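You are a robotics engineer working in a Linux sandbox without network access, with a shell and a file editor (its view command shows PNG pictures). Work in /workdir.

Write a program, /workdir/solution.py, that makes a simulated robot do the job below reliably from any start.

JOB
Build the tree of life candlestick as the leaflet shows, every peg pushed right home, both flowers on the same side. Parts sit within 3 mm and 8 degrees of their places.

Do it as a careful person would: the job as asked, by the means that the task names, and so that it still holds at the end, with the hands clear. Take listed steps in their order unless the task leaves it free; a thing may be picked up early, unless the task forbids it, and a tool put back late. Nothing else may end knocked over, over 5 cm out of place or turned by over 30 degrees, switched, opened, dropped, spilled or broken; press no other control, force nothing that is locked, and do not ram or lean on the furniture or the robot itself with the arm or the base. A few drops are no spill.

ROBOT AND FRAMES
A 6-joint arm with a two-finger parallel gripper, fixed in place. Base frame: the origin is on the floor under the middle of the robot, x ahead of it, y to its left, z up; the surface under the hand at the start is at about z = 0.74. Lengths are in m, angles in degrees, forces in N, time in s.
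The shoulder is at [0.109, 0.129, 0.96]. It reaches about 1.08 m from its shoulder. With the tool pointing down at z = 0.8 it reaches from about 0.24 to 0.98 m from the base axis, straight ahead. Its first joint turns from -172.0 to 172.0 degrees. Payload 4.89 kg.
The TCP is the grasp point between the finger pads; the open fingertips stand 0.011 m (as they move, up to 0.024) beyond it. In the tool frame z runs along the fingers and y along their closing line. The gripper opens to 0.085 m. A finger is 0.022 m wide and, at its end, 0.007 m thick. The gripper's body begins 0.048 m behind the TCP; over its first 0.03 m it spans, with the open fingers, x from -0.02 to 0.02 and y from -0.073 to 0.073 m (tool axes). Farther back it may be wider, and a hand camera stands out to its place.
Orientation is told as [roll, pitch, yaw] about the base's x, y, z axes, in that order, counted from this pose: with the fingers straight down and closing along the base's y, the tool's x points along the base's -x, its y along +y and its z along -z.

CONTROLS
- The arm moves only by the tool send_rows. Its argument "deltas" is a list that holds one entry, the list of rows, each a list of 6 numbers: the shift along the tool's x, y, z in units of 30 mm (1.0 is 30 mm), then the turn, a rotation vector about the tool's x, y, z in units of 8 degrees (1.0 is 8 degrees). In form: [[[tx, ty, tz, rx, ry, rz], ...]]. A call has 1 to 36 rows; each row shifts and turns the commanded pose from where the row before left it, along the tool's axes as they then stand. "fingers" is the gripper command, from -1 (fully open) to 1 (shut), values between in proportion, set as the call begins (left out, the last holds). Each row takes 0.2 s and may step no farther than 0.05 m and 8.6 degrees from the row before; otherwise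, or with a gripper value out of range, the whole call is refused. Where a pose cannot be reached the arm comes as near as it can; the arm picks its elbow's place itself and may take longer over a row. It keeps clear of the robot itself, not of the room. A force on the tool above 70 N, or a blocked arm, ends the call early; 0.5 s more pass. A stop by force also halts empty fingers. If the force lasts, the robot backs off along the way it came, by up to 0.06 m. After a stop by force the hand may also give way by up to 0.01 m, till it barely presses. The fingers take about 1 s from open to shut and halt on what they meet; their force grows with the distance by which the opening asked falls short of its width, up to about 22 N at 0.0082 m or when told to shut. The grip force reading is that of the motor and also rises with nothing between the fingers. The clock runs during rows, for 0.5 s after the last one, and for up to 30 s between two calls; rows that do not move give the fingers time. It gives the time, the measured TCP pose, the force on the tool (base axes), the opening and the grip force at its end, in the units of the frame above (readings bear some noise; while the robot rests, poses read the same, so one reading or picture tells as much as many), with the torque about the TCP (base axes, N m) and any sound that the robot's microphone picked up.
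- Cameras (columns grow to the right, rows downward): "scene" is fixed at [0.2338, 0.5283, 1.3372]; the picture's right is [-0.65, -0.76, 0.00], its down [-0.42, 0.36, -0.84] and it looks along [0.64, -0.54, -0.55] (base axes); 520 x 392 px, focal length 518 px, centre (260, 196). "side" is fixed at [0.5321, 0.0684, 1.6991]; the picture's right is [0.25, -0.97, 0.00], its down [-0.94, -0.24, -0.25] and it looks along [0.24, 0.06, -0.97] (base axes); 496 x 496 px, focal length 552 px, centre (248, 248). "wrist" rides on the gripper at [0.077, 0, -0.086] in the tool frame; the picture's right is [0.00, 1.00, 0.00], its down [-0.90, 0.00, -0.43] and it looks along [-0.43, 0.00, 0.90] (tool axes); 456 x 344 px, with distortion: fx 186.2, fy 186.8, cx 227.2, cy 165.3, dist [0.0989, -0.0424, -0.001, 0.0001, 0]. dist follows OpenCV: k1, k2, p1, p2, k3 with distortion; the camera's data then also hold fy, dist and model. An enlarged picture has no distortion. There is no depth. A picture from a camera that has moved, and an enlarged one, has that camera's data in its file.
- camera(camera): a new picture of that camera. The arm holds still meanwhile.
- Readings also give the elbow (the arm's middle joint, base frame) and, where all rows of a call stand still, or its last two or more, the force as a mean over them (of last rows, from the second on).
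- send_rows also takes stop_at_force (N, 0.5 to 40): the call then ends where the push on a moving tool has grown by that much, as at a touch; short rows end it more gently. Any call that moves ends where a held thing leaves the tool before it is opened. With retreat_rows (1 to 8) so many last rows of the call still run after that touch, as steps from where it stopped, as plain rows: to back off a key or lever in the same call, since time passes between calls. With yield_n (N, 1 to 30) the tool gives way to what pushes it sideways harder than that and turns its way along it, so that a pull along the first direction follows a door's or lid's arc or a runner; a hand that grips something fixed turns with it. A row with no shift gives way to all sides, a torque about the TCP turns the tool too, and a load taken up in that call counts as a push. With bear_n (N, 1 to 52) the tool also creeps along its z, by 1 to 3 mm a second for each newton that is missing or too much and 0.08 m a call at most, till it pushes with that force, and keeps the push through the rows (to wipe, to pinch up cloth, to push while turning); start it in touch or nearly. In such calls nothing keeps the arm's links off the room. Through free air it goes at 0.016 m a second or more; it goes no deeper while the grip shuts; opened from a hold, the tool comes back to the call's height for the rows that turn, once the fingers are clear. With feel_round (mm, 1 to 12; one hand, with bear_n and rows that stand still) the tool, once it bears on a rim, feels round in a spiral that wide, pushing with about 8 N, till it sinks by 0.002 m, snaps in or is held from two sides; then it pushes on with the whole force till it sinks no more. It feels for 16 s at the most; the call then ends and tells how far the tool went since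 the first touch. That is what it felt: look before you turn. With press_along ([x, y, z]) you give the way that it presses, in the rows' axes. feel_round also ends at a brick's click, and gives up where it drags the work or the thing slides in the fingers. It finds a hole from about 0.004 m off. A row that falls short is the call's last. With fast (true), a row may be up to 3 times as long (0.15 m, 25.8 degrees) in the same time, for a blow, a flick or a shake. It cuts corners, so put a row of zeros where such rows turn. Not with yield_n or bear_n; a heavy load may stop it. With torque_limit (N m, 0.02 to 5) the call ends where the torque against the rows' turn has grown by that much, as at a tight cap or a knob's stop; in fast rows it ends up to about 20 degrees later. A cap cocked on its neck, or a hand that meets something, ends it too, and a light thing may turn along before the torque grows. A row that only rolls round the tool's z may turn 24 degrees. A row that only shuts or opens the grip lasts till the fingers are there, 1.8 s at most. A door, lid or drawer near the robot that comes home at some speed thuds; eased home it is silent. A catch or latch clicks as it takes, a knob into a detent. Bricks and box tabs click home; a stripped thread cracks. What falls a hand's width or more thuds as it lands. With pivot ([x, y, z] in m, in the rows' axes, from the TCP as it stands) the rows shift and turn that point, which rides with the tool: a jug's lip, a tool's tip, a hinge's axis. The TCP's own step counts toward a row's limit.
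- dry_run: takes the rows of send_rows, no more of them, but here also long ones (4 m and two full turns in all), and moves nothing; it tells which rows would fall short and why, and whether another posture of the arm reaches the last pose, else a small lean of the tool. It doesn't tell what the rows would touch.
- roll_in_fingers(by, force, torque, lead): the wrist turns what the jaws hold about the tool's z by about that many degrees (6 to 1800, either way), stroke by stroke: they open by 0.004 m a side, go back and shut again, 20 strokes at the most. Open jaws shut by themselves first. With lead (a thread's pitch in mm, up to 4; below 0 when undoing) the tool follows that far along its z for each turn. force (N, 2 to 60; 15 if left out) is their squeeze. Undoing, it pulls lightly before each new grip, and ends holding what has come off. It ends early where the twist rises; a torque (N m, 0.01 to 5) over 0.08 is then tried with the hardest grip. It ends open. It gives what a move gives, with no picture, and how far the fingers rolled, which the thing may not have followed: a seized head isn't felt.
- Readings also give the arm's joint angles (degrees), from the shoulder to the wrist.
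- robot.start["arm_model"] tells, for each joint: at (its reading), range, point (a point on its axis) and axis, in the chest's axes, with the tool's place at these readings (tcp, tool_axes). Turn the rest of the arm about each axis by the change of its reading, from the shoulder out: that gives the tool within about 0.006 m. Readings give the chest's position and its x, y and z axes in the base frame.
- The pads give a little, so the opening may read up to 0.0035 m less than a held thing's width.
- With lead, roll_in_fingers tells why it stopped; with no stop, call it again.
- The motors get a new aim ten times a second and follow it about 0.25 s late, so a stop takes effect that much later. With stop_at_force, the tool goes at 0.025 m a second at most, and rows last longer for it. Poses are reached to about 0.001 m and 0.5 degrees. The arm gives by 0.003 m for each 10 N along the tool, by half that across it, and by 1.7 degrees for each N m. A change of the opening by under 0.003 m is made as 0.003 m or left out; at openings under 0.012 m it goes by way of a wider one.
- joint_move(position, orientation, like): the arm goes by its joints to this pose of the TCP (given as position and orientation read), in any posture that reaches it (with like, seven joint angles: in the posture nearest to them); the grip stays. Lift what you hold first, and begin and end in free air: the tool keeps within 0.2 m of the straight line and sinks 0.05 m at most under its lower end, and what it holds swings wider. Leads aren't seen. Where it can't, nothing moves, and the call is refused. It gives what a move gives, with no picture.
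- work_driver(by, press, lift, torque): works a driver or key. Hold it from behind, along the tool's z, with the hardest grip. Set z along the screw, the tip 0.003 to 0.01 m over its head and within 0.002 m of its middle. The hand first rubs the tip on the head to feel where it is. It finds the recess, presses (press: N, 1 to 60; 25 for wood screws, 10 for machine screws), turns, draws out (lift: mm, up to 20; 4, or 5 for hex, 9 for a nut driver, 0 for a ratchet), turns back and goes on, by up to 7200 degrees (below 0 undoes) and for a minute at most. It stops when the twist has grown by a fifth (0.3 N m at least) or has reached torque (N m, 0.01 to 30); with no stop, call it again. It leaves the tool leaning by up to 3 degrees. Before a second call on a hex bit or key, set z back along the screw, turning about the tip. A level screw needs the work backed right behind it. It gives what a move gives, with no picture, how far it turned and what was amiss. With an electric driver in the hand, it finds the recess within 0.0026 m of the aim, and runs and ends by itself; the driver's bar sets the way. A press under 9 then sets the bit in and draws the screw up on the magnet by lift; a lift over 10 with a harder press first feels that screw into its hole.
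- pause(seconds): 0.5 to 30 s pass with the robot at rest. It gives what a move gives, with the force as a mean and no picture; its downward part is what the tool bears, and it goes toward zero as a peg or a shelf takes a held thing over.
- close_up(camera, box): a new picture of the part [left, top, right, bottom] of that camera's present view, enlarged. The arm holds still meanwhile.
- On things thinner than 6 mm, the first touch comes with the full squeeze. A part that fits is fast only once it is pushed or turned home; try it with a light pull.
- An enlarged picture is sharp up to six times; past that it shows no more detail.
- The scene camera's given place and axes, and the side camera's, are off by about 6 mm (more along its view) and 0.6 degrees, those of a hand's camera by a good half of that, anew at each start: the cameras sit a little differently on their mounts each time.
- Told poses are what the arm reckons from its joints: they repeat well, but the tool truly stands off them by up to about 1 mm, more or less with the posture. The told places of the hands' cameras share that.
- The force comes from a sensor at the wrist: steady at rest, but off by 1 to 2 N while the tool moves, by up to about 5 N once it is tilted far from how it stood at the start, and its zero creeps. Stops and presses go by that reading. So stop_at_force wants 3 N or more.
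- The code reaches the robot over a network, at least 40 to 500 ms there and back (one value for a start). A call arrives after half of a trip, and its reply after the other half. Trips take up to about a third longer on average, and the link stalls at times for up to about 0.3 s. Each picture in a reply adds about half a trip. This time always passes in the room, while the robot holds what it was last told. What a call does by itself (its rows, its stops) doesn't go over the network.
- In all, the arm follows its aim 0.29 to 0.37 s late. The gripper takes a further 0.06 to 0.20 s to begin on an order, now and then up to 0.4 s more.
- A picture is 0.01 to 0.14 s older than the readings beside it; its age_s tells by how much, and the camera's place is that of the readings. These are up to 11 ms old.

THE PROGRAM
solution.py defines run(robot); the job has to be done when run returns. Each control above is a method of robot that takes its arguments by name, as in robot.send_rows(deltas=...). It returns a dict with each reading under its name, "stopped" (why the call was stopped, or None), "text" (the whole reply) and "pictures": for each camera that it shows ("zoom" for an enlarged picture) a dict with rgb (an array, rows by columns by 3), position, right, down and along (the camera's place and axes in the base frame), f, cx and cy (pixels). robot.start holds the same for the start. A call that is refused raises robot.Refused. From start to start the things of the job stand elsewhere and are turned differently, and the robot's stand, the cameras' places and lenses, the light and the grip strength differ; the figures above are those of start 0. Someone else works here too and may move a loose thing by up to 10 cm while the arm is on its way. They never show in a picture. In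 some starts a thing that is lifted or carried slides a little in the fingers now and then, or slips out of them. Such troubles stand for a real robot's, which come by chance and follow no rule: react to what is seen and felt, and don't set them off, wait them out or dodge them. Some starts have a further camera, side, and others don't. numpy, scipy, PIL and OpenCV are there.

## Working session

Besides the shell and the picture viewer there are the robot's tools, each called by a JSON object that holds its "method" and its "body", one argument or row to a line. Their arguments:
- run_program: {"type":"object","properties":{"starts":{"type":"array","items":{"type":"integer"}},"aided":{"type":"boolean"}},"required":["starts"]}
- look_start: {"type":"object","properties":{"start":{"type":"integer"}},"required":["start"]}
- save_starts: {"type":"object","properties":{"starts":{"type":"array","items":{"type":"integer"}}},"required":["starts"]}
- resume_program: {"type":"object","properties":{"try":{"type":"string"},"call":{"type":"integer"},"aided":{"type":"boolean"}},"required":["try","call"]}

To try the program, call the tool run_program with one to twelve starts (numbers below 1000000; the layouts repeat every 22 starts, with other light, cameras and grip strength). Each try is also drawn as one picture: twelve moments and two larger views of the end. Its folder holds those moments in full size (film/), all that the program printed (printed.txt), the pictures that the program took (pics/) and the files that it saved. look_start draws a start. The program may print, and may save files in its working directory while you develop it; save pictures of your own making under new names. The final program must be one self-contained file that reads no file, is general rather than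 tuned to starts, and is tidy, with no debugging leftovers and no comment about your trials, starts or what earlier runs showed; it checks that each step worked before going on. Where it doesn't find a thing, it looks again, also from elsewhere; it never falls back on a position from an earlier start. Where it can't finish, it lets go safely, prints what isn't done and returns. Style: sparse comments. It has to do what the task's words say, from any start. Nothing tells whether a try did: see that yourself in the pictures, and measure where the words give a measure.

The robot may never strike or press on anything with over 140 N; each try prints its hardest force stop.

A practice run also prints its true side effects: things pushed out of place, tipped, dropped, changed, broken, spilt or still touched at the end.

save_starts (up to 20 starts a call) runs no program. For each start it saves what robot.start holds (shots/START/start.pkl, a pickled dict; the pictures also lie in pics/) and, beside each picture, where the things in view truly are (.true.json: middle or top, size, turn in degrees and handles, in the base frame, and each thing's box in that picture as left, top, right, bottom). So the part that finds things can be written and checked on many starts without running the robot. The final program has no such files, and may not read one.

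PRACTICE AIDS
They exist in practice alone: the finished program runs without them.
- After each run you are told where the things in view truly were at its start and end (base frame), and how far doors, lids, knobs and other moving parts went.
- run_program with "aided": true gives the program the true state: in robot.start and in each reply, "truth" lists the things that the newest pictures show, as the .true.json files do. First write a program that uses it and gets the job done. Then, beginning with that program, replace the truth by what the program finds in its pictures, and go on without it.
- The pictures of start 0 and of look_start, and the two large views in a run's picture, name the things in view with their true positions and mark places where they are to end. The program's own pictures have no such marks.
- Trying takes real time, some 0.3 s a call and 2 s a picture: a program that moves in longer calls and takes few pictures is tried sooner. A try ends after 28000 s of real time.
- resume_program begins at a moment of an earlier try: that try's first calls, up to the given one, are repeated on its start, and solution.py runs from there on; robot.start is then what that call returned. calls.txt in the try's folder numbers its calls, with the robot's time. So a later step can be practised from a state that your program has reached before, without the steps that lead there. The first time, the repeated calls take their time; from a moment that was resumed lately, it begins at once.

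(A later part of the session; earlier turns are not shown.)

```bash
cd /workdir && cat src/a_*.py src/b_*.py
```

```text
"""Builds the tree of life candlestick: foot, trunk, bough, flowers, wreath, sockets, candles, bird."""
import itertools

import cv2
import numpy as np
from scipy.linalg import block_diag
from scipy.optimize import least_squares
from scipy.spatial.transform import Rotation

TABLE = 0.74
MM = 1e-3
EX, EY, EZ = np.eye(3)
DOWN = np.diag([-1.0, 1.0, -1.0])


class Trouble(Exception):
    """A step did not work out."""


# ---------------------------------------------------------------- poses

def pose(rot=np.eye(3), at=(0, 0, 0)):
    out = np.eye(4)
    out[:3, :3], out[:3, 3] = rot, at
    return out


def inv(T):
    return pose(T[:3, :3].T, -T[:3, :3].T @ T[:3, 3])


def apply(T, points):
    return np.asarray(points) @ T[:3, :3].T + T[:3, 3]


def shifted(T, by):
    return pose(T[:3, :3], T[:3, 3] + by)


def unit(v):
    return v / (np.linalg.norm(v, axis=-1, keepdims=True) + 1e-12)


def turn(axis, degrees=None):
    vector = np.array(axis, float) if degrees is None else np.radians(degrees) * unit(np.array(axis, float))
    return cv2.Rodrigues(vector)[0]


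def rotvec(rot):
    return Rotation.from_matrix(rot).as_rotvec()


def angle(a, b):
    return np.degrees(np.arccos(np.clip(unit(a) @ unit(b), -1, 1)))


def swing(a, b):
    """The shortest rotation that takes direction a to b."""
    axis = np.cross(a, b)
    if np.linalg.norm(axis) < 1e-9:
        axis = np.cross(a, [0.6, 0.8, 0.01])
    return turn(axis, angle(a, b))


def yaw_of(T):
    return np.degrees(np.arctan2(T[1, 0], T[0, 0]))


def upright(x, y, z, yaw=0.0):
    return pose(turn(EZ, yaw), (x, y, z))


def between(A, B, n):
    """n poses on the straight way from A to B, B included."""
    w = rotvec(A[:3, :3].T @ B[:3, :3])
    return np.array([pose(A[:3, :3] @ turn(w * s), A[:3, 3] + s * (B[:3, 3] - A[:3, 3]))
                     for s in np.arange(1, n + 1) / n])


def gap(A, B):
    """Distance (m) and angle (degrees) between two poses."""
    cosine = (np.trace(A[:3, :3].T @ B[:3, :3]) - 1) / 2
    return np.linalg.norm(A[:3, 3] - B[:3, 3]), np.degrees(np.arccos(np.clip(cosine, -1, 1)))


# ---------------------------------------------------------------- the arm's shape

SHOULDER = np.array([0.06, 0.0, 0.96])
UPPER, FORE, SIDE, NECK, HAND = 0.425, 0.392, 0.134, 0.1, 0.242
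JOINT_LOW = np.array([-160, -85, 17, -55, 25, -170])
JOINT_HIGH = np.array([160, 105, 150, 255, 155, 170])
MOUNT = pose(np.c_[EY, [-0.90283, 0, -0.43], [-0.43, 0, 0.90283]], (0.0767, 0, -0.085))


def joints_for(poses):
    """Joint angles for tool poses (n, 4, 4), and how many degrees they keep from their limits."""
    wrist = poses[:, :3, 3] - HAND * poses[:, :3, 2] - SHOULDER
    reach = np.maximum(np.hypot(wrist[:, 0], wrist[:, 1]), SIDE + 0.01)
    pan = np.arctan2(wrist[:, 1], wrist[:, 0]) - np.arcsin(SIDE / reach)
    rest = Rotation.from_euler('z', -pan[:, None]).as_matrix() @ poses[:, :3, :3] @ DOWN
    pitch = np.arctan2(rest[:, 0, 2], rest[:, 2, 2])
    roll = -np.arcsin(np.clip(rest[:, 1, 2], -1, 1))
    spin = np.arctan2(rest[:, 1, 0], rest[:, 1, 1])
    r = np.sqrt(reach ** 2 - SIDE ** 2) - NECK * np.cos(pitch)
    z = wrist[:, 2] + NECK * np.sin(pitch)
    bend = np.arccos(np.clip((r * r + z * z - UPPER ** 2 - FORE ** 2) / (2 * UPPER * FORE), -1, 1))
    lift = np.arctan2(r, z) - np.arctan2(FORE * np.sin(bend), UPPER + FORE * np.cos(bend))
    q = np.degrees(np.c_[pan, lift, bend, lift + bend - pitch, np.pi / 2 - roll, -spin])
    return q, np.minimum(q - JOINT_LOW, JOINT_HIGH - q).min(1)


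def links_for(q):
    """Tool poses and the centres of elbow and the three wrist joints for joint angles (n, 6)."""
    pan, lift, bend, nod, roll, spin = np.radians(q).T
    out, side = np.c_[np.cos(pan), np.sin(pan), 0 * pan], np.c_[-np.sin(pan), np.cos(pan), 0 * pan]

    def ray(a):
        return out * np.sin(a)[:, None] + EZ * np.cos(a)[:, None]

    pitch = lift + bend - nod
    elbow = SHOULDER + UPPER * ray(lift)
    first = elbow + FORE * ray(lift + bend)
    second = first + SIDE * side
    third = second + NECK * ray(pitch + np.pi / 2)
    rot = Rotation.from_euler('ZYX', np.c_[pan, pitch, np.pi / 2 - roll]).as_matrix()
    poses = np.tile(np.eye(4), (len(q), 1, 1))
    poses[:, :3, :3] = rot @ Rotation.from_euler('z', -spin[:, None]).as_matrix() @ DOWN
    poses[:, :3, 3] = third + HAND * poses[:, :3, 2]
    return poses, (elbow, first, second, third)


def fingertip(width):
    """How far the fingertips stand beyond the TCP at an opening."""
    return np.sqrt(0.0575 ** 2 - (width / 2 - 0.0057) ** 2) - 0.033


def hand_balls(width):
    """The hand as balls (x, y, z, radius) in the tool frame."""
    tip, half = fingertip(width), width / 2
    balls = []
    for s in (-1, 1):
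        for x, z in itertools.product((-0.009, 0, 0.009), (0.002, 0.009, 0.017, 0.026, 0.035)):
            balls += [(x, s * (half + 0.002), tip - z, 0.002), (x * 0.8, s * (half + 0.008), tip - z - 0.002, 0.003)]
        knuckle = np.array([half + 0.0255, tip - 0.051])
        chain = [(0.014, -0.0775), (half + 0.0075, tip - 0.0445), knuckle, (0.0555 + 0.08 * width, -0.063 - 0.28 * width)]
        for a, b in zip(chain, chain[1:]):
            for t, x in itertools.product((0.25, 0.5, 0.75, 1), (-0.012, 0, 0.012)):
                y, z = np.add(a, t * np.subtract(b, a))
                balls.append((x, s * y, z, 0.0075))
        balls += [(0, s * 0.02, -0.085, 0.022), (-0.043, s * 0.01, -0.088, 0.017), (-0.043, s * 0.01, -0.115, 0.017)]
    balls += [(0, 0, -0.115, 0.042), (0, 0, -0.15, 0.042), (0, 0, -0.19, 0.044), (0, 0, -0.245, 0.06),
              (0.083, 0, -0.099, 0.023), (0.055, 0, -0.11, 0.013)]
    return np.array(balls)


def arm_balls(q):
    """The arm's forearm and wrist as ball centres (n, k, 3) and radii."""
    _, (elbow, first, second, third) = links_for(q)
    side = unit(second - first)
    centres = [first + t * (elbow - first) for t in (0.15, 0.3, 0.5)]
    centres += [first, first + 0.06 * side, second, second + 0.35 * (second - third), (second + third) / 2]
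    return np.stack(centres, 1), np.array([0.045] * 3 + [0.062, 0.05, 0.052, 0.045, 0.045])


class Box:
    """An obstacle: a box whose edges along its z are rounded."""

    def __init__(self, T, half, rounding=0.0):
        self.T, self.half, self.rounding = T, np.asarray(half, float), rounding

    def distance(self, points):
        d = np.abs((points - self.T[:3, 3]) @ self.T[:3, :3]) - self.half
        x, y = d[..., 0] + self.rounding, d[..., 1] + self.rounding
        flat = np.hypot(np.maximum(x, 0), np.maximum(y, 0)) + np.minimum(np.maximum(x, y), 0) - self.rounding
        return np.hypot(np.maximum(flat, 0), np.maximum(d[..., 2], 0)) + np.minimum(np.maximum(flat, d[..., 2]), 0)

    def hides(self, points, eye):
        """Which points lie in or behind the box for an eye."""
        start = (eye - self.T[:3, 3]) @ self.T[:3, :3]
        way = (points - eye) @ self.T[:3, :3] + 1e-12
        half = self.half - np.array([0.1, 0.1, 0]) * self.rounding
        near, far = (-np.sign(way) * half - start) / way, (np.sign(way) * half - start) / way
        return (near.max(1) < np.minimum(far.min(1), 1)) & (far.min(1) > 0)


def clearance(poses, balls, boxes, enough=0.05):
    """For each tool pose the least distance of hand and arm from the table and the obstacles."""
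    poses = np.asarray(poses).reshape(-1, 4, 4)
    arm, radii = arm_balls(joints_for(poses)[0])
    hand = balls[:, :3] @ poses[:, :3, :3].transpose(0, 2, 1) + poses[:, None, :3, 3]
    least = np.full(len(poses), enough)
    for centres, radii in ((hand, balls[:, 3]), (arm, radii + 0.01)):
        least = np.minimum(least, (centres[..., 2] - radii).min(1) - TABLE)
        middle = centres.mean(1)
        spread = (np.linalg.norm(centres - middle[:, None], axis=2) + radii).max(1)
        for box in boxes:
            near = (box.distance(middle) - spread < least) & (least > -0.004)
            if near.any():
                least[near] = np.minimum(least[near], (box.distance(centres[near]) - radii).min(1))
    return least


def joint_path(stops):
    """Closely spaced tool poses through the given ones, even in the joints."""
    q = joints_for(np.array(stops))[0]
    parts = []
    for a, b, A, B in zip(q, q[1:], stops, stops[1:]):
        n = int(max(np.abs(b - a).max() / 3, gap(A, B)[0] / 0.012)) + 1
        parts.append(links_for(a + (b - a) * np.arange(1, n + 1)[:, None] / n)[0])
    return np.concatenate(parts)


def find_path(A, B, balls, boxes, margin=0.02):
    """Tool poses of a free way from A to B; only near its ends may it pass closer than the margin."""
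    ends, slack = clearance([A, B], balls, boxes), joints_for(np.array([A, B]))[1]
    if ends[1] < -0.001 or slack[1] < -4:
        return None

    def asides(T):
        inward = -unit((T[:3, 3] - SHOULDER) * [1, 1, 0])
        ways = [h * EZ + r * inward - b * T[:3, 2] for h in (0, 0.04, 0.09, 0.15, 0.22)
                for r in (0, 0.05, 0.12) for b in (0, 0.06)]
        found = np.array([shifted(T, w) for w in ways])
        return found[(joints_for(found)[1] > 0) | (np.arange(len(found)) == 0)]

    def free(path):
        if joints_for(path)[1].min() < min(0, *slack) - 1:
            return False
        need = np.full(len(path), margin)
        for T, room in zip((A, B), ends):
            away = np.linalg.norm(path[:, :3, 3] - T[:3, 3], axis=1)
            away += 0.05 * np.linalg.norm(path[:, :3, :3] - T[:3, :3], axis=(1, 2))
            need = np.minimum(need, min(room, margin) - 0.002 + 0.12 * away)
        return all(np.all(clearance(path[k::3], balls, boxes) >= need[k::3]) for k in range(min(3, len(path))))

    def straight(P, Q):
        return between(P, Q, int(gap(P, Q)[0] / 0.008) + 1)

    outs = [(gap(A, P)[0], P) for P in asides(A) if free(straight(A, P))]
    ins = [(gap(B, Q)[0], Q) for Q in asides(B) if free(straight(Q, B))]
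    pairs = sorted(itertools.product(outs, ins),
                   key=lambda p: p[0][0] + p[1][0] + gap(p[0][1], p[1][1])[0] - 0.6 * min(p[0][1][2, 3], p[1][1][2, 3]))
    hub = pose(DOWN, (0.6, 0.05, 1.12))
    for via in ([], [hub]):
        for (_, P), (_, Q) in pairs[:12] + pairs[12::5]:
            middle = joint_path([P] + via + [Q])
            if free(middle):
                return [straight(A, P), middle, straight(Q, B)]
    return None


# ---------------------------------------------------------------- pictures

class View:
    """A wrist picture with the camera's and the tool's pose, the opening and what was held."""

    def __init__(self, data, mount_error=np.eye(4), width=0.085, load=None):
        self.rgb = np.ascontiguousarray(data['rgb'][..., :3])
        u, _, v = np.linalg.svd(np.c_[data['right'], data['down'], data['along']])
        self.told = pose(u @ v, data['position'])
        self.tool, self.camera = self.told @ inv(MOUNT), self.told @ mount_error
        self.width, self.load = width, load
        self.colours = self.clear = None
        self.f = np.array([data['f'], data.get('fy', data['f'])])
        self.centre = np.array([data['cx'], data['cy']]) - 0.5
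        self.dist = np.array(data.get('dist', np.zeros(5)), float)
        self.size = np.array(self.rgb.shape[1::-1])

    @property
    def eye(self):
        return self.camera[:3, 3]

    def holds(self, T):
        return self.load is not None and gap(self.tool @ self.load[1], T)[0] < 0.02

    def project(self, points):
        local = (np.asarray(points) - self.eye) @ self.camera[:3, :3]
        xy = local[..., :2] / np.maximum(local[..., 2:], 1e-3)
        if self.dist.any():
            k1, k2, p1, p2 = self.dist[:4]
            x, y = xy[..., :1], xy[..., 1:]
            r2 = np.minimum(x * x + y * y, 2.6)
            xy = xy * (1 + k1 * r2 + k2 * r2 * r2) + 2 * xy * (p1 * y + p2 * x) + r2 * [p2, p1]
        return xy * self.f + self.centre

    def rays(self, pixels):
        pixels = np.asarray(pixels, float).reshape(-1, 2)
        xy = (pixels - self.centre) / self.f
        if self.dist.any():
            xy = cv2.undistortPoints(xy[:, None], np.eye(3), self.dist)[:, 0]
        return unit(np.c_[xy, np.ones(len(xy))] @ self.camera[:3, :3].T)

    def on_level(self, pixels, z):
        rays = self.rays(pixels)
        return self.eye + rays * ((z - self.eye[2]) / np.minimum(rays[:, 2], -1e-3))[:, None]

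    def inside(self, pixels, border=0):
        return np.all((pixels >= border) & (pixels <= self.size - 1 - border), axis=-1)


# ---------------------------------------------------------------- the robot

class Arm:
    """Moves the tool, keeps track of its commanded pose, and takes pictures."""

    def __init__(self, robot):
        self.robot, self.last = robot, robot.start
        self.mount_error = np.eye(4)
        self.lens = robot.start['pictures']['wrist']
        self.aim = View(self.lens, self.mount_error).tool
        self.bias = self.aim[:3, 3] - self.last['position']
        self.opening, self.load = 0.085, None

    @property
    def at(self):
        rot = Rotation.from_euler('xyz', self.last['orientation'], degrees=True).as_matrix()
        return pose(rot @ DOWN, self.last['position'] + self.bias)

    @property
    def width(self):
        return self.last['grip_width']

    @property
    def force(self):
        return np.array(self.last.get('mean force', self.last['wrist_force']), float)

    def follow(self, poses, rest=0, **options):
        """Sends one row for each pose; tells whether all of them ran."""
        poses = list(poses) + [poses[-1] if len(poses) else self.aim] * rest
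        for first in range(0, len(poses), 36):
            rows = []
            for T in poses[first:first + 36]:
                step = inv(self.aim) @ T
                rows.append(np.r_[step[:3, 3] / 0.03, np.degrees(rotvec(step[:3, :3])) / 8].round(5).tolist())
                self.aim = T
            self.last = self.robot.send_rows(deltas=[rows], **options)
            stopped = self.last['stopped'] or 'out of reach' in self.last['text']
            if stopped:
                self.aim = self.at
                say(self, 'STOP')  #DEV
            self.check_hold()
            if stopped:
                return False
        return True

    def check_hold(self):
        if self.load is not None and (self.width < self.opening - 0.006 or 'left the tool' in self.last['text']):
            name, self.load = self.load[0].name, None
            self.fingers(self.opening + 0.012)
            raise Trouble(f'the {name} has slipped out')

    def line(self, T, step=0.02, rest=0, **options):
        length, degrees = gap(self.aim, T)
        return self.follow(between(self.aim, T, int(max(length / step, degrees / 6)) + 1), rest, **options)

    def travel(self, legs, step=0.04):
        """Runs along a planned way, thinned out to rows and slower at its ends."""
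        rows, last, goal = [], self.aim, legs[-1][-1]
        start = last
        for leg in legs:
            for T, after in zip(leg, list(leg[1:]) + [None]):
                pace = min(step, 0.016 + 0.5 * min(gap(T, start)[0], gap(T, goal)[0]))
                length, degrees = gap(last, T if after is None else after)
                if (after is None and (length > 1e-5 or degrees > 1e-2)) or length > pace or degrees > 8:
                    length, degrees = gap(last, T)
                    rows += list(between(last, T, int(max(length / 0.048, degrees / 8.4)) + 1))
                    last = T
        return self.follow(rows, rest=1)

    def fingers(self, width, rest=1):
        self.opening = min(width, 0.085)
        self.follow([], rest=rest, fingers=float(np.clip(1 - 2 * width / 0.085, -1, 1)))

    def _seen(self, data):
        view = View(data, self.mount_error, self.width, self.load)
        self.bias = view.tool[:3, 3] - self.last['position']
        return view

    def _zoom(self, low, high):
        box = np.r_[low, high].round().astype(int).tolist()
        return self.robot.close_up(camera='wrist', box=box)['pictures']['zoom']

    def picture(self):
        return self._seen(self.robot.camera(camera='wrist')['pictures']['wrist'])

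    def close_up(self, points, border=0.15):
        """An enlarged picture that holds the points."""
        lens = View(self.lens, self.mount_error)
        lens.camera = self.at @ MOUNT @ self.mount_error
        pixels = lens.project(points)
        low, high = pixels.min(0), pixels.max(0)
        half = lens.size / 2 * np.clip(((high - low) * (1 + 2 * border) / lens.size).max(), 1 / 6, 1)
        middle = np.clip((low + high) / 2, half, lens.size - half)
        return self._seen(self._zoom(middle - half, middle + half))

    def panorama(self):
        """One large picture, joined from enlarged ones."""
        size = np.array(self.lens['rgb'].shape[1::-1])
        corners = [size * [x, y] for y in (0, 0.33) for x in (0, 0.32, 0.64)]
        tiles = [self._zoom(corner, corner + 0.36 * size) for corner in corners]
        f = tiles[1]['f']
        lows = np.array([-np.array([t['cx'], t['cy']]) * f / t['f'] for t in tiles])
        highs = lows + [np.array(t['rgb'].shape[1::-1]) * f / t['f'] for t in tiles]
        origin, span = lows.min(0), tuple((highs.max(0) - lows.min(0)).astype(int))
        total = np.zeros((span[1], span[0], 4), np.float32)
        for tile, low in zip(tiles, lows):
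            k = f / tile['f']
            warp = np.c_[k * np.eye(2), low - origin + (k - 1) / 2]
            layers = np.dstack([tile['rgb'][..., :3], np.ones(tile['rgb'].shape[:2])]).astype(np.float32)
            total += cv2.warpAffine(layers, warp, span)
        rgb = (total[..., :3] / np.maximum(total[..., 3:], 1e-3)).round().astype(np.uint8)
        return self._seen(dict(tiles[1], rgb=rgb, cx=-origin[0], cy=-origin[1]))


def looking_at(point, yaw, lean, distance, off_axis=8.0):
    """The tool pose whose camera sees a point just clear of the fingers."""
    rot = turn(EZ, yaw) @ turn(EY, -lean) @ DOWN
    return pose(rot, point - rot @ (MOUNT[:3, 3] + distance * turn(EY, off_axis) @ MOUNT[:3, 2]))
```

```bash
cd /workdir && cat src/c_*.py src/d_*.py
```

```text
# ---------------------------------------------------------------- the parts
# A shape is a list of convex pieces, each the hull of balls (x, y, z, radius), written in mm.
# A part's origin is the middle of its underside; z runs up its peg, x along its wide side.

def ring(radius, z, x=0.0, n=32):
    a = np.arange(n) * 2 * np.pi / n
    return np.c_[x + radius * np.cos(a), radius * np.sin(a), z + 0 * a, 0 * a]


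def lathe(profile, x=0.0):
    return np.vstack([ring(r, z, x) for r, z in profile])


def post(radius, low, high, edge):
    return lathe([(radius - edge, low), (radius - 0.3 * edge, low + 0.3 * edge), (radius, low + edge),
                  (radius, high - edge), (radius - 0.3 * edge, high - 0.3 * edge), (radius - edge, high)])


def brick(a, b, low, high, edge=0.0):
    corners = itertools.product((edge - a, a - edge), (edge - b, b - edge), (low + edge, high - edge))
    return np.array([(*c, edge) for c in corners])


def egg(centre, radii):
    rim = np.array([(np.cos(a) * np.cos(b), np.sin(a) * np.cos(b), np.sin(b))
                    for a in np.arange(12) * np.pi / 6 for b in np.arange(-2, 3) * np.pi / 4])
    rim = np.unique((rim * (np.array(radii) - min(radii))).round(3), axis=0)
    return np.c_[rim + centre, np.full(len(rim), min(radii))]


def rod(*balls):
    return np.array(balls, float)


def bough_half(s):
    return [post(11.4, -8.6, 8.6, 4.4)[:, [0, 2, 1, 3]] + [s * 36.1, 0, 12.9, 0],
            rod((s * 12, 0, 11.3, 7), (s * 36, 0, 11.3, 7)), rod((s * 36, 0, 11.3, 7), (s * 55.3, 0, 14.7, 7)),
            rod((s * 55.3, 0, 14.7, 7), (s * 65.8, 0, 22.5, 7)),
            lathe([(5.8, 19.2), (10.8, 23.2), (10.8, 41.7), (9.3, 43.2)], s * 65.9)]


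class Kind:
    """What is known of a sort of part.

    bulk: boxes round it, as (x, half length, half width, low, high, rounding)
    tint: the two ends of its colours and their scatter
    fold: how often it looks the same in a turn about z, 0 if it is round
    rests: how it can lie, as turns about x and y
    grips: (x, z, closing line, width, cost)
    """

    def __init__(self, name, pieces, bulk, tint, fold, rests, grips=()):
        self.name, self.tint, self.fold, self.grips = name, tint, fold, grips
        self.pieces = [p * MM for p in pieces]
        self.bulk = np.array(bulk, float) * MM
        self.rests = [turn(EX, a) @ turn(EY, b) for a, b in rests]
        self.middle = EZ * self.bulk[:, 4].max() / 2
        self.corners = np.vstack([brick(a, b, low, high)[:, :3] + x * EX for x, a, b, low, high, _ in self.bulk])
        self.radius = np.linalg.norm(self.corners - self.middle, axis=1).max()
        self.pale = tint[2] < 0.05
        self.turns = np.array([upright(0, 0, 0, yaw) for yaw in np.arange(0, 360, 360 / (fold or 24))])
        dice, inner = np.random.default_rng(0), []
        for piece in self.pieces:
            centre = piece[:, :3].mean(0)
            size = (np.ptp(piece[:, :3], axis=0) + 2 * piece[0, 3]).prod() ** 0.5
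            a, b = piece[dice.integers(len(piece), size=(2, int(size * 3e4) + 1))]
            points = a[:, :3] + dice.beta(0.4, 0.4, (len(a), 1)) * (b - a)[:, :3]
            points += a[:, 3:] * unit(dice.normal(size=points.shape))
            inner.append(points + 1.2 * MM * unit(centre - points))
        self.inner = dice.permutation(np.vstack(inner))[:120]

    def boxes(self, T):
        return [Box(T @ pose(at=(x, 0, (low + high) / 2)), (a, b, (high - low) / 2), rounding)
                for x, a, b, low, high, rounding in self.bulk]

    def balls(self, T):
        out = []
        for x, a, b, low, high, _ in self.bulk:
            r = min(a, b, (high - low) / 2)
            spans = [np.linspace(u + r, v - r, int((v - u - 2 * r) / r + 1.9))
                     for u, v in ((x - a, x + a), (-b, b), (low, high))]
            out += [(*apply(T, c), r) for c in itertools.product(*spans)]
        return np.array(out)

    def lowest(self, T):
        points = np.vstack(self.pieces)
        return (apply(T, points[:, :3])[:, 2] - points[:, 3]).min()

    def lying(self, rot, x, y, level):
        """The pose in which it rests on a level with its middle over x, y."""
        at = [x, y, 0] - rot @ self.middle
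        return pose(rot, (at[0], at[1], level - self.lowest(pose(rot))))


HOOP = ring(32.1, 0, n=24)[:, [0, 2, 1, 3]] + [0, 0, 51.4, 6]
FOOT = Kind('foot', [lathe([(53, 0), (54, 1), (54, 6.8), (52.5, 8.3), (29, 21)]), lathe([(29, 21), (20.6, 30)])],
            [(0, 54, 54, 0, 14, 54), (0, 42, 42, 0, 21, 42), (0, 29, 29, 0, 30, 29)],
            ((-0.4, 0.48), (-1.0, 1.0), 0.19), 0, [(0, 0)])
TRUNK = Kind('trunk', [brick(9.9, 7, 0, 20, 1), brick(15, 9.9, 16.1, 75.9, 3.8), brick(5.85, 5.85, 70, 122.2, 1.2)],
             [(0, 10, 7, 0, 16, 0), (0, 15, 10, 16, 76, 0), (0, 6, 6, 76, 123, 0)],
             ((0.47, -0.28), (0.7, -0.65), 0.1), 2, [(0, 0), (90, 0), (0, 90)],
             [(0, 67, EY, 20, 0), (0, 67, EX, 30, 0.5), (0, 100, EY, 12, 4), (0, 100, EX, 12, 4)])
BOUGH = Kind('bough', [brick(15.9, 11.1, 0, 24.1, 2.5)] + bough_half(1) + bough_half(-1),
             [(0, 16, 11, 0, 24, 0), (0, 62, 8.5, 1, 24, 0), (66, 11, 11, 14, 44, 11), (-66, 11, 11, 14, 44, 11)],
             ((-0.42, -0.42), (-0.9, -1.0), 0.2), 2, [(0, 0), (90, 0), (180, 0)],
             [(0, 13, EY, 22, 0), (36, 13, EY, 16, 6), (66, 36, EY, 22, 12), (66, 36, EX, 22, 12)])
WREATH = Kind('wreath', [brick(11.9, 11, 0, 23.9, 2.5), post(8.6, 77.9, 94, 1.5)]
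              + [HOOP[[k - 1, k]] for k in range(24)],
              [(0, 12, 11, 0, 24, 0), (0, 38, 6, 34, 69, 0), (0, 30, 6, 19, 84, 0), (0, 8.5, 8.5, 78, 95, 8.5)],
              ((0.24, -0.85), (0.4, -2.4), 0.17), 2, [(0, 0), (90, 0)],
              [(0, 51.4, EX, 76, 0), (0, 86, EX, 17, 5), (0, 12, EY, 22, 6), (0, 10, EX, 24, 6)])
FLOWER = Kind('flower', [post(3.7, 0, 20, 0.8), rod((0, 0, 23, 4.5))]
              + [egg(c[:3], (4.8, 4.8, 5.5)) for c in ring(8.1, 20.6, n=6)],
              [(0, 4, 4, 0, 15, 4), (0, 13, 13, 15, 28, 13)],
              ((0.64, 0.26), (1.2, 0.55), 0.13), 6, [(0, 0), (180, 0), (64, 0), (0, 64), (90, 0), (0, 90)],
              [(0, 21, EY, 26, 0), (0, 21, EX, 26, 0)])
SOCKET = Kind('socket', [post(4.9, 0, 12, 0.8), lathe([(7.6, 8.5), (12.9, 14), (12.9, 24.4), (11.7, 25.6)])],
              [(0, 5, 5, 0, 9, 5), (0, 13, 13, 9, 26, 13)],
              ((0.9, -0.1), (2.2, -0.12), 0.17), 0, [(0, 0), (180, 0), (90, 0), (55, 0)],
              [(0, 19, EY, 26, 0)])
CANDLE = Kind('candle', [lathe([(6.5, 0), (6.5, 54.3), (1.6, 60.5)])], [(0, 6.5, 6.5, 0, 62, 6.5)],
              ((0.01, -0.1), (0.11, -0.27), 0.017), 0, [(0, 0), (90, 0)],
              [(0, 36, EY, 13, 0), (0, 47, EY, 13, 1)])
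BIRD = Kind('bird', [post(4, 0, 10, 0.8), post(7, 8.1, 14.1, 1.2), egg((-0.2, 0, 19.1), (13.7, 7.3, 8.8)),
                     rod((-10, 0, 29.8, 5.9)), rod((-8, 0, 21.1, 5.5), (-10, 0, 27.8, 4.5)),
                     rod((9.2, 0, 21.7, 3.8), (18.9, 0, 28.5, 2.5))],
            [(0, 4, 4, 0, 8, 4), (0, 14, 8, 8, 28, 4), (2, 19, 6, 22, 36, 0)],
            ((-0.02, 0.04), (0.03, -0.05), 0.045), 1, [(0, 0), (80, 0), (-80, 0), (105, 0), (-105, 0)],
            [(0, 20, EY, 16, 0), (2.5, 28, EX, 39, 5)])


# ---------------------------------------------------------------- colours

WOOD = np.float32([0.13, -0.23])


class Colours:
    """A picture's tints (log red and log blue over green, counted from white), and its small light patches."""
    white = np.zeros(2, np.float32)

    def __init__(self, rgb, scale):
        self.smooth = cv2.GaussianBlur(rgb.astype(np.float32), (0, 0), 0.8)
        blue = np.log(self.smooth[..., 2] + 6)
        around = cv2.morphologyEx(blue, cv2.MORPH_OPEN, np.ones((int(0.035 * scale) | 1,) * 2))
        self.light = np.clip((blue - around - 0.06) / 0.15, 0, 1)
        self.tint = tints(self.smooth) - self.white
        off = self.tint[::3, ::3].reshape(-1, 2) - WOOD
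        off = off[np.linalg.norm(off, axis=1) < 0.05]
        if len(off) > 500:
            across = unit(WOOD[::-1] * np.float32([1, -1]))
            self.tint -= np.median(off @ across) * across
        self.known = {}

    def like(self, tint):
        """From 0 to 1, how near each pixel is to a range of tints."""
        if tint not in self.known:
            start, way = np.float32(tint[0]), np.float32(tint[1]) - np.float32(tint[0])
            off = self.tint - start
            off -= np.clip(off @ way / (way @ way), 0, 1)[..., None] * way
            self.known[tint] = np.clip(2 - np.hypot(off[..., 0], off[..., 1]) / tint[2], 0, 1)
        return self.known[tint]


def tints(rgb):
    logs = np.log(rgb + 6)
    return logs[..., [0, 2]] - logs[..., 1:2]


def colours(view):
    if view.colours is None:
        view.colours = Colours(view.rgb, view.f[0] / (view.eye[2] - TABLE))
    return view.colours


# ---------------------------------------------------------------- fitting shapes to pictures

CIRCLE = ring(1.004, 0, n=24)[:, :2]
SWELL = 0.25 * MM  # by about this much, light and blur may make all of an outline seem wider or narrower


def hulls(pieces, T, view):
    """Each piece's outline in a view, as pixels and as points in the part's frame."""
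    eye = apply(inv(T), view.eye)
    out = []
    for piece in pieces:
        points = piece[:, :3]
        if piece[0, 3] > 0:
            ray = unit(points - eye)
            u = unit(ray @ [[0, -0.8, 0.5], [0.8, 0, -0.33], [-0.5, 0.33, 0]])
            axes = np.stack([u, np.cross(ray, u)], 1) * piece[:, 3, None, None]
            points = (points[:, None] + CIRCLE @ axes).reshape(-1, 3)
        pixels = view.project(apply(T, points))
        corners = cv2.convexHull(pixels.astype(np.float32), returnPoints=False)[:, 0]
        out.append((pixels[corners], points[corners]))
    return out


def paint(outlines, size):
    mask = np.zeros(size[::-1], np.uint8)
    for pixels, _ in outlines:
        cv2.fillConvexPoly(mask, (np.clip(pixels, -4e3, 4e3) * 16).round().astype(np.int32), 1, shift=4)
    return mask


def sample(image, pixels):
    flat = np.asarray(pixels, np.float32).reshape(-1, 2)
    rows = np.vstack([flat, np.zeros((1024 - len(flat) % 1024, 2), np.float32)]).reshape(-1, 1024, 2)
    out = cv2.remap(image, rows, None, cv2.INTER_LINEAR, borderMode=cv2.BORDER_REPLICATE)
    return out.reshape(-1, *image.shape[2:])[:len(flat)].reshape(pixels.shape[:-1] + image.shape[2:])


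def hand_boxes(view):
    """The hand as boxes, for what it hides from its camera."""
    tip, half = fingertip(view.width), view.width / 2
    blocks = np.array([[(-0.012, half - 0.0005, tip - 0.04), (0.012, half + 0.013, tip + 0.001)],
                       [(-0.016, half, tip - 0.06), (0.016, half + 0.034, tip - 0.035)],
                       [(-0.021, half * 0.6, -0.09), (0.021, 0.075, tip - 0.048)],
                       [(-0.02, -0.001, -0.12), (0.022, 0.04, -0.048)]])
    return [Box(view.tool @ pose(at=(low + high) / 2 * [1, s, 1]), (high - low) / 2) for low, high in blocks for s in (1, -1)]


def hidden(points, view, boxes):
    return np.any([box.hides(points, view.eye) for box in hand_boxes(view) + boxes], axis=0)


def silhouette(pieces, T, view, boxes, count=200):
    """Evenly spaced points of a part's visible outer outline, and their outward normals in the picture."""
    outlines = hulls(pieces, T, view)
    mask = paint(outlines, view.size)
    spacing = max(1.5, np.sqrt(cv2.countNonZero(mask)) * 6 / count)
    points, normals = [], []
    for pixels, corners in outlines:
        sides = np.roll(pixels, -1, 0) - pixels
        run = np.r_[0, np.cumsum(np.linalg.norm(sides, axis=1))]
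        at = np.arange(spacing / 2, run[-1], max(spacing, run[-1] / 600))
        k = np.searchsorted(run, at) - 1
        share = ((at - run[k]) / (run[k + 1] - run[k]))[:, None]
        points.append(corners[k] * (1 - share) + np.roll(corners, -1, 0)[k] * share)
        normals.append(unit(sides[k, ::-1] * [1, -1]))
    points, normals = apply(T, np.vstack(points)), np.vstack(normals)
    pixels = view.project(points)
    good = view.inside(pixels, 4)
    good &= (sample(mask, pixels + 1.7 * normals) == 0) & (sample(mask, pixels + 3.5 * normals) == 0)
    points, normals = points[good], normals[good]
    good = ~hidden(points, view, boxes)
    return points[good], normals[good]


def edges(view, kind, pixels, normals, reach):
    """For each outline point, how far along its normal the part's edge lies, and how plain that edge is."""
    step = max(0.7, reach / 12)
    half = int(np.ceil(reach / step)) + 3
    t = np.arange(-half, half + 1) * step
    at = pixels[:, None] + t[:, None] * normals[:, None]
    like, rgb = sample(colours(view).like(kind.tint), at), sample(colours(view).smooth, at)

    def window(values, first):
        return (values[:, first:first + 2 * half - 5] + values[:, first + 1:first + 2 * half - 4]) / 2

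    jump = window(np.log(rgb + 6), 1) - window(np.log(rgb + 6), 4)
    contrast = np.linalg.norm(jump - 0.6 * jump.mean(2, keepdims=True), axis=2)
    if kind.pale:
        plain = (0.4 + 0.6 * window(like, 0)) * (1.3 - 0.5 * window(like, 5)) * np.tanh(contrast / 0.09)
    else:
        plain = window(like, 0) * (1 - window(like, 5) + 0.6 * np.tanh(contrast / 0.25))
    best, rows = np.argmax(plain - 0.2 * (t[3:-3] / reach) ** 2, 1), np.arange(len(pixels))
    across = rgb[rows[:, None], best[:, None] + np.arange(7)]
    span = across[:, 0] - across[:, -1]
    share = np.einsum('nkc,nc->nk', across - across[:, -1:], span) / ((span ** 2).sum(1)[:, None] + 1e-6)
    return t[best + 3] + (np.clip(share, 0, 1).sum(1) - 3.5) * step, plain[rows, best]


def spread(shift, tilt, frame=np.eye(3)):
    """Stiffness of a belief, from its spreads along (mm) and about (degrees) a frame's axes."""
    out = np.zeros((6, 6))
    out[:3, :3] = frame @ np.diag(1 / (np.ones(3) * shift * MM) ** 2) @ frame.T
    out[3:, 3:] = frame @ np.diag(1 / np.radians(np.ones(3) * tilt) ** 2) @ frame.T
    return out


def fit(kind, start, views, stiffness, boxes=(), reaches=(3, 2, 1.3, 1, 0.8), belief=None):
    """Moves a part onto its outlines, past the boxes; gives its pose and the share of outline that is met."""
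    T, belief = start.copy(), start if belief is None else belief
    met, blocking = 0.0, []
    stiffness = block_diag(stiffness, SWELL ** -2)
    for view in views:
        way = view.eye + np.linspace(0, 1, 30)[:, None] * (apply(T, kind.middle) - view.eye)
        blocking.append([box for box in boxes if box.distance(way).min() < kind.radius + 0.015]
                        + ([] if view.load is None or view.load[0] is kind and view.holds(start)
                           else view.load[0].boxes(view.tool @ view.load[1])))
    for reach in reaches:
        centre = apply(T, kind.middle)
        slopes, misses, weights, hits = [], [], [], []
        for view, near in zip(views, blocking):
            points, normals = silhouette(kind.pieces, T, view, near)
            if len(points) < 8:
                continue
            pixels = view.project(points)
            slope = np.stack([((view.project(points + 1e-4 * e) - pixels) * normals).sum(1) for e in np.eye(3)], 1) / 1e-4
            scale = np.median(np.linalg.norm(slope, axis=1))
            offsets, plain = edges(view, kind, pixels, normals, max(reach * MM * scale, 1.5))
            noise = np.hypot(0.22 * MM, 0.35 / scale)
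            slopes.append(np.c_[slope, np.cross(points - centre, slope), np.full(len(slope), scale)] / scale / noise)
            misses.append(offsets / scale / noise)
            weights.append(np.clip((plain - 0.2) / 0.4, 0, 1) * min(1, 30 / len(points)))
            hits.append((plain > 0.3) & (np.abs(offsets) < 0.6 * MM * scale + 0.5))
        if not slopes:
            return T, 0.0
        slopes, misses, weights = np.vstack(slopes), np.concatenate(misses), np.concatenate(weights)
        met = np.concatenate(hits).mean()
        drift = np.r_[centre - apply(belief, kind.middle), rotvec(T[:3, :3] @ belief[:3, :3].T), 0]
        move = np.zeros(7)
        for soft in (2.5, 1.5, 1.2):
            w = weights / (1 + ((misses - slopes @ move) / (soft * reach)) ** 2) ** 2
            move = np.linalg.solve(slopes.T @ (slopes * w[:, None]) + stiffness, slopes.T @ (w * misses) - stiffness @ drift)
        T = pose(turn(move[3:6]), centre + move[:3]) @ pose(at=-centre) @ T
    return T, met


# ---------------------------------------------------------------- the foot's dots

DOTS = ring(44.4, 12.8, n=12)[:, :3] * MM


def white_dots(view):
    """The pixels of the light dots that lie within blue."""
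    shade = colours(view)
    blue = cv2.morphologyEx((shade.like(FOOT.tint) > 0.5).astype(np.uint8), cv2.MORPH_CLOSE, np.ones((3, 3)))
    count, labels, stats, _ = cv2.connectedComponentsWithStats(1 - blue)
    found = []
    for k in range(1, count):
        if 8 < stats[k, 4] < 1500:
            spot = cv2.dilate((labels == k).astype(np.uint8), np.ones((5, 5))) > 0
            red = shade.smooth[..., 0][spot]
            low, high = np.percentile(red, [10, 80])
            if high > 2 * low + 10:
                weight = np.clip((red - low) / (high - low), 0, 1)
                found.append(np.argwhere(spot)[:, ::-1].T @ weight / weight.sum())
    return np.array(found).reshape(-1, 2)


def match_dots(view, foot, within):
    """Pixels of the dots that are seen near their places, with the numbers of those dots."""
    pixels = white_dots(view)
    if not len(pixels):
        return pixels, np.zeros(0, int)
    places = apply(foot, DOTS)
    apart = np.linalg.norm(view.on_level(pixels, places[0, 2])[:, None] - places, axis=2)
    numbers = apart.argmin(1)
    facing = unit(apply(foot, DOTS * [1, 1, 0])[numbers] - foot[:3, 3]) * 0.48 + 0.88 * EZ
    good = (apart.min(1) < within) & ((unit(view.eye - places[numbers]) * facing).sum(1) > 0.35)
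    return pixels[good], numbers[good]


def foot_in(view, near, boxes):
    """The pose of the bare foot: its outline gives the place, dots and hole the yaw."""
    T, met = fit(FOOT, near, [view], spread((30, 30, 4), 0.02), boxes, (15, 10, 6, 3, 1.5, 1))
    around = view.on_level(white_dots(view), T[2, 3] + DOTS[0, 2]) - T[:3, 3]
    around = around[np.abs(np.hypot(around[:, 0], around[:, 1]) - DOTS[0, 0]) < 2.5 * MM]
    if met < 0.6 or len(around) < 6:
        return None
    phase = np.degrees(np.angle(np.exp(12j * np.arctan2(around[:, 1], around[:, 0])).sum())) / 12
    grid = np.array(list(itertools.product(np.linspace(-12, 12, 25), np.linspace(-12, 12, 25), [30]))) * MM
    hole = (np.abs(grid[:, 0]) < 0.0104) & (np.abs(grid[:, 1]) < 0.0074)
    options = [upright(*T[:3, 3], phase + 30 * k) for k in range(6)]
    blue = colours(view).smooth[..., 2]
    return min(options, key=lambda F: np.corrcoef(sample(blue, view.project(apply(F, grid))), hole)[0, 1])


def mount_from_dots(sights, foot):
    """The camera's true seat on the hand and the foot's pose, from (view, pixels, numbers)."""
    def unpack(x):
        return pose(turn(x[3:6] * 0.01), x[:3] * MM), upright(*(foot[:3, 3] + x[6:9] * MM), yaw_of(foot) + x[9])

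    def misses(x):
        error, F = unpack(x)
        out = []
        for view, pixels, numbers in sights:
            view.camera = view.told @ error
            out.append((view.project(apply(F, DOTS[numbers])) - pixels).ravel() / view.f[0] * 0.25 / MM)
        return np.r_[np.concatenate(out) / 0.4, x[:3] / 5, x[3:6], x[8] / 0.4]

    result = least_squares(misses, np.zeros(10), loss='soft_l1')
    return (*unpack(result.x), np.sqrt(np.mean(misses(result.x)[:-7] ** 2)) * 0.4)
```

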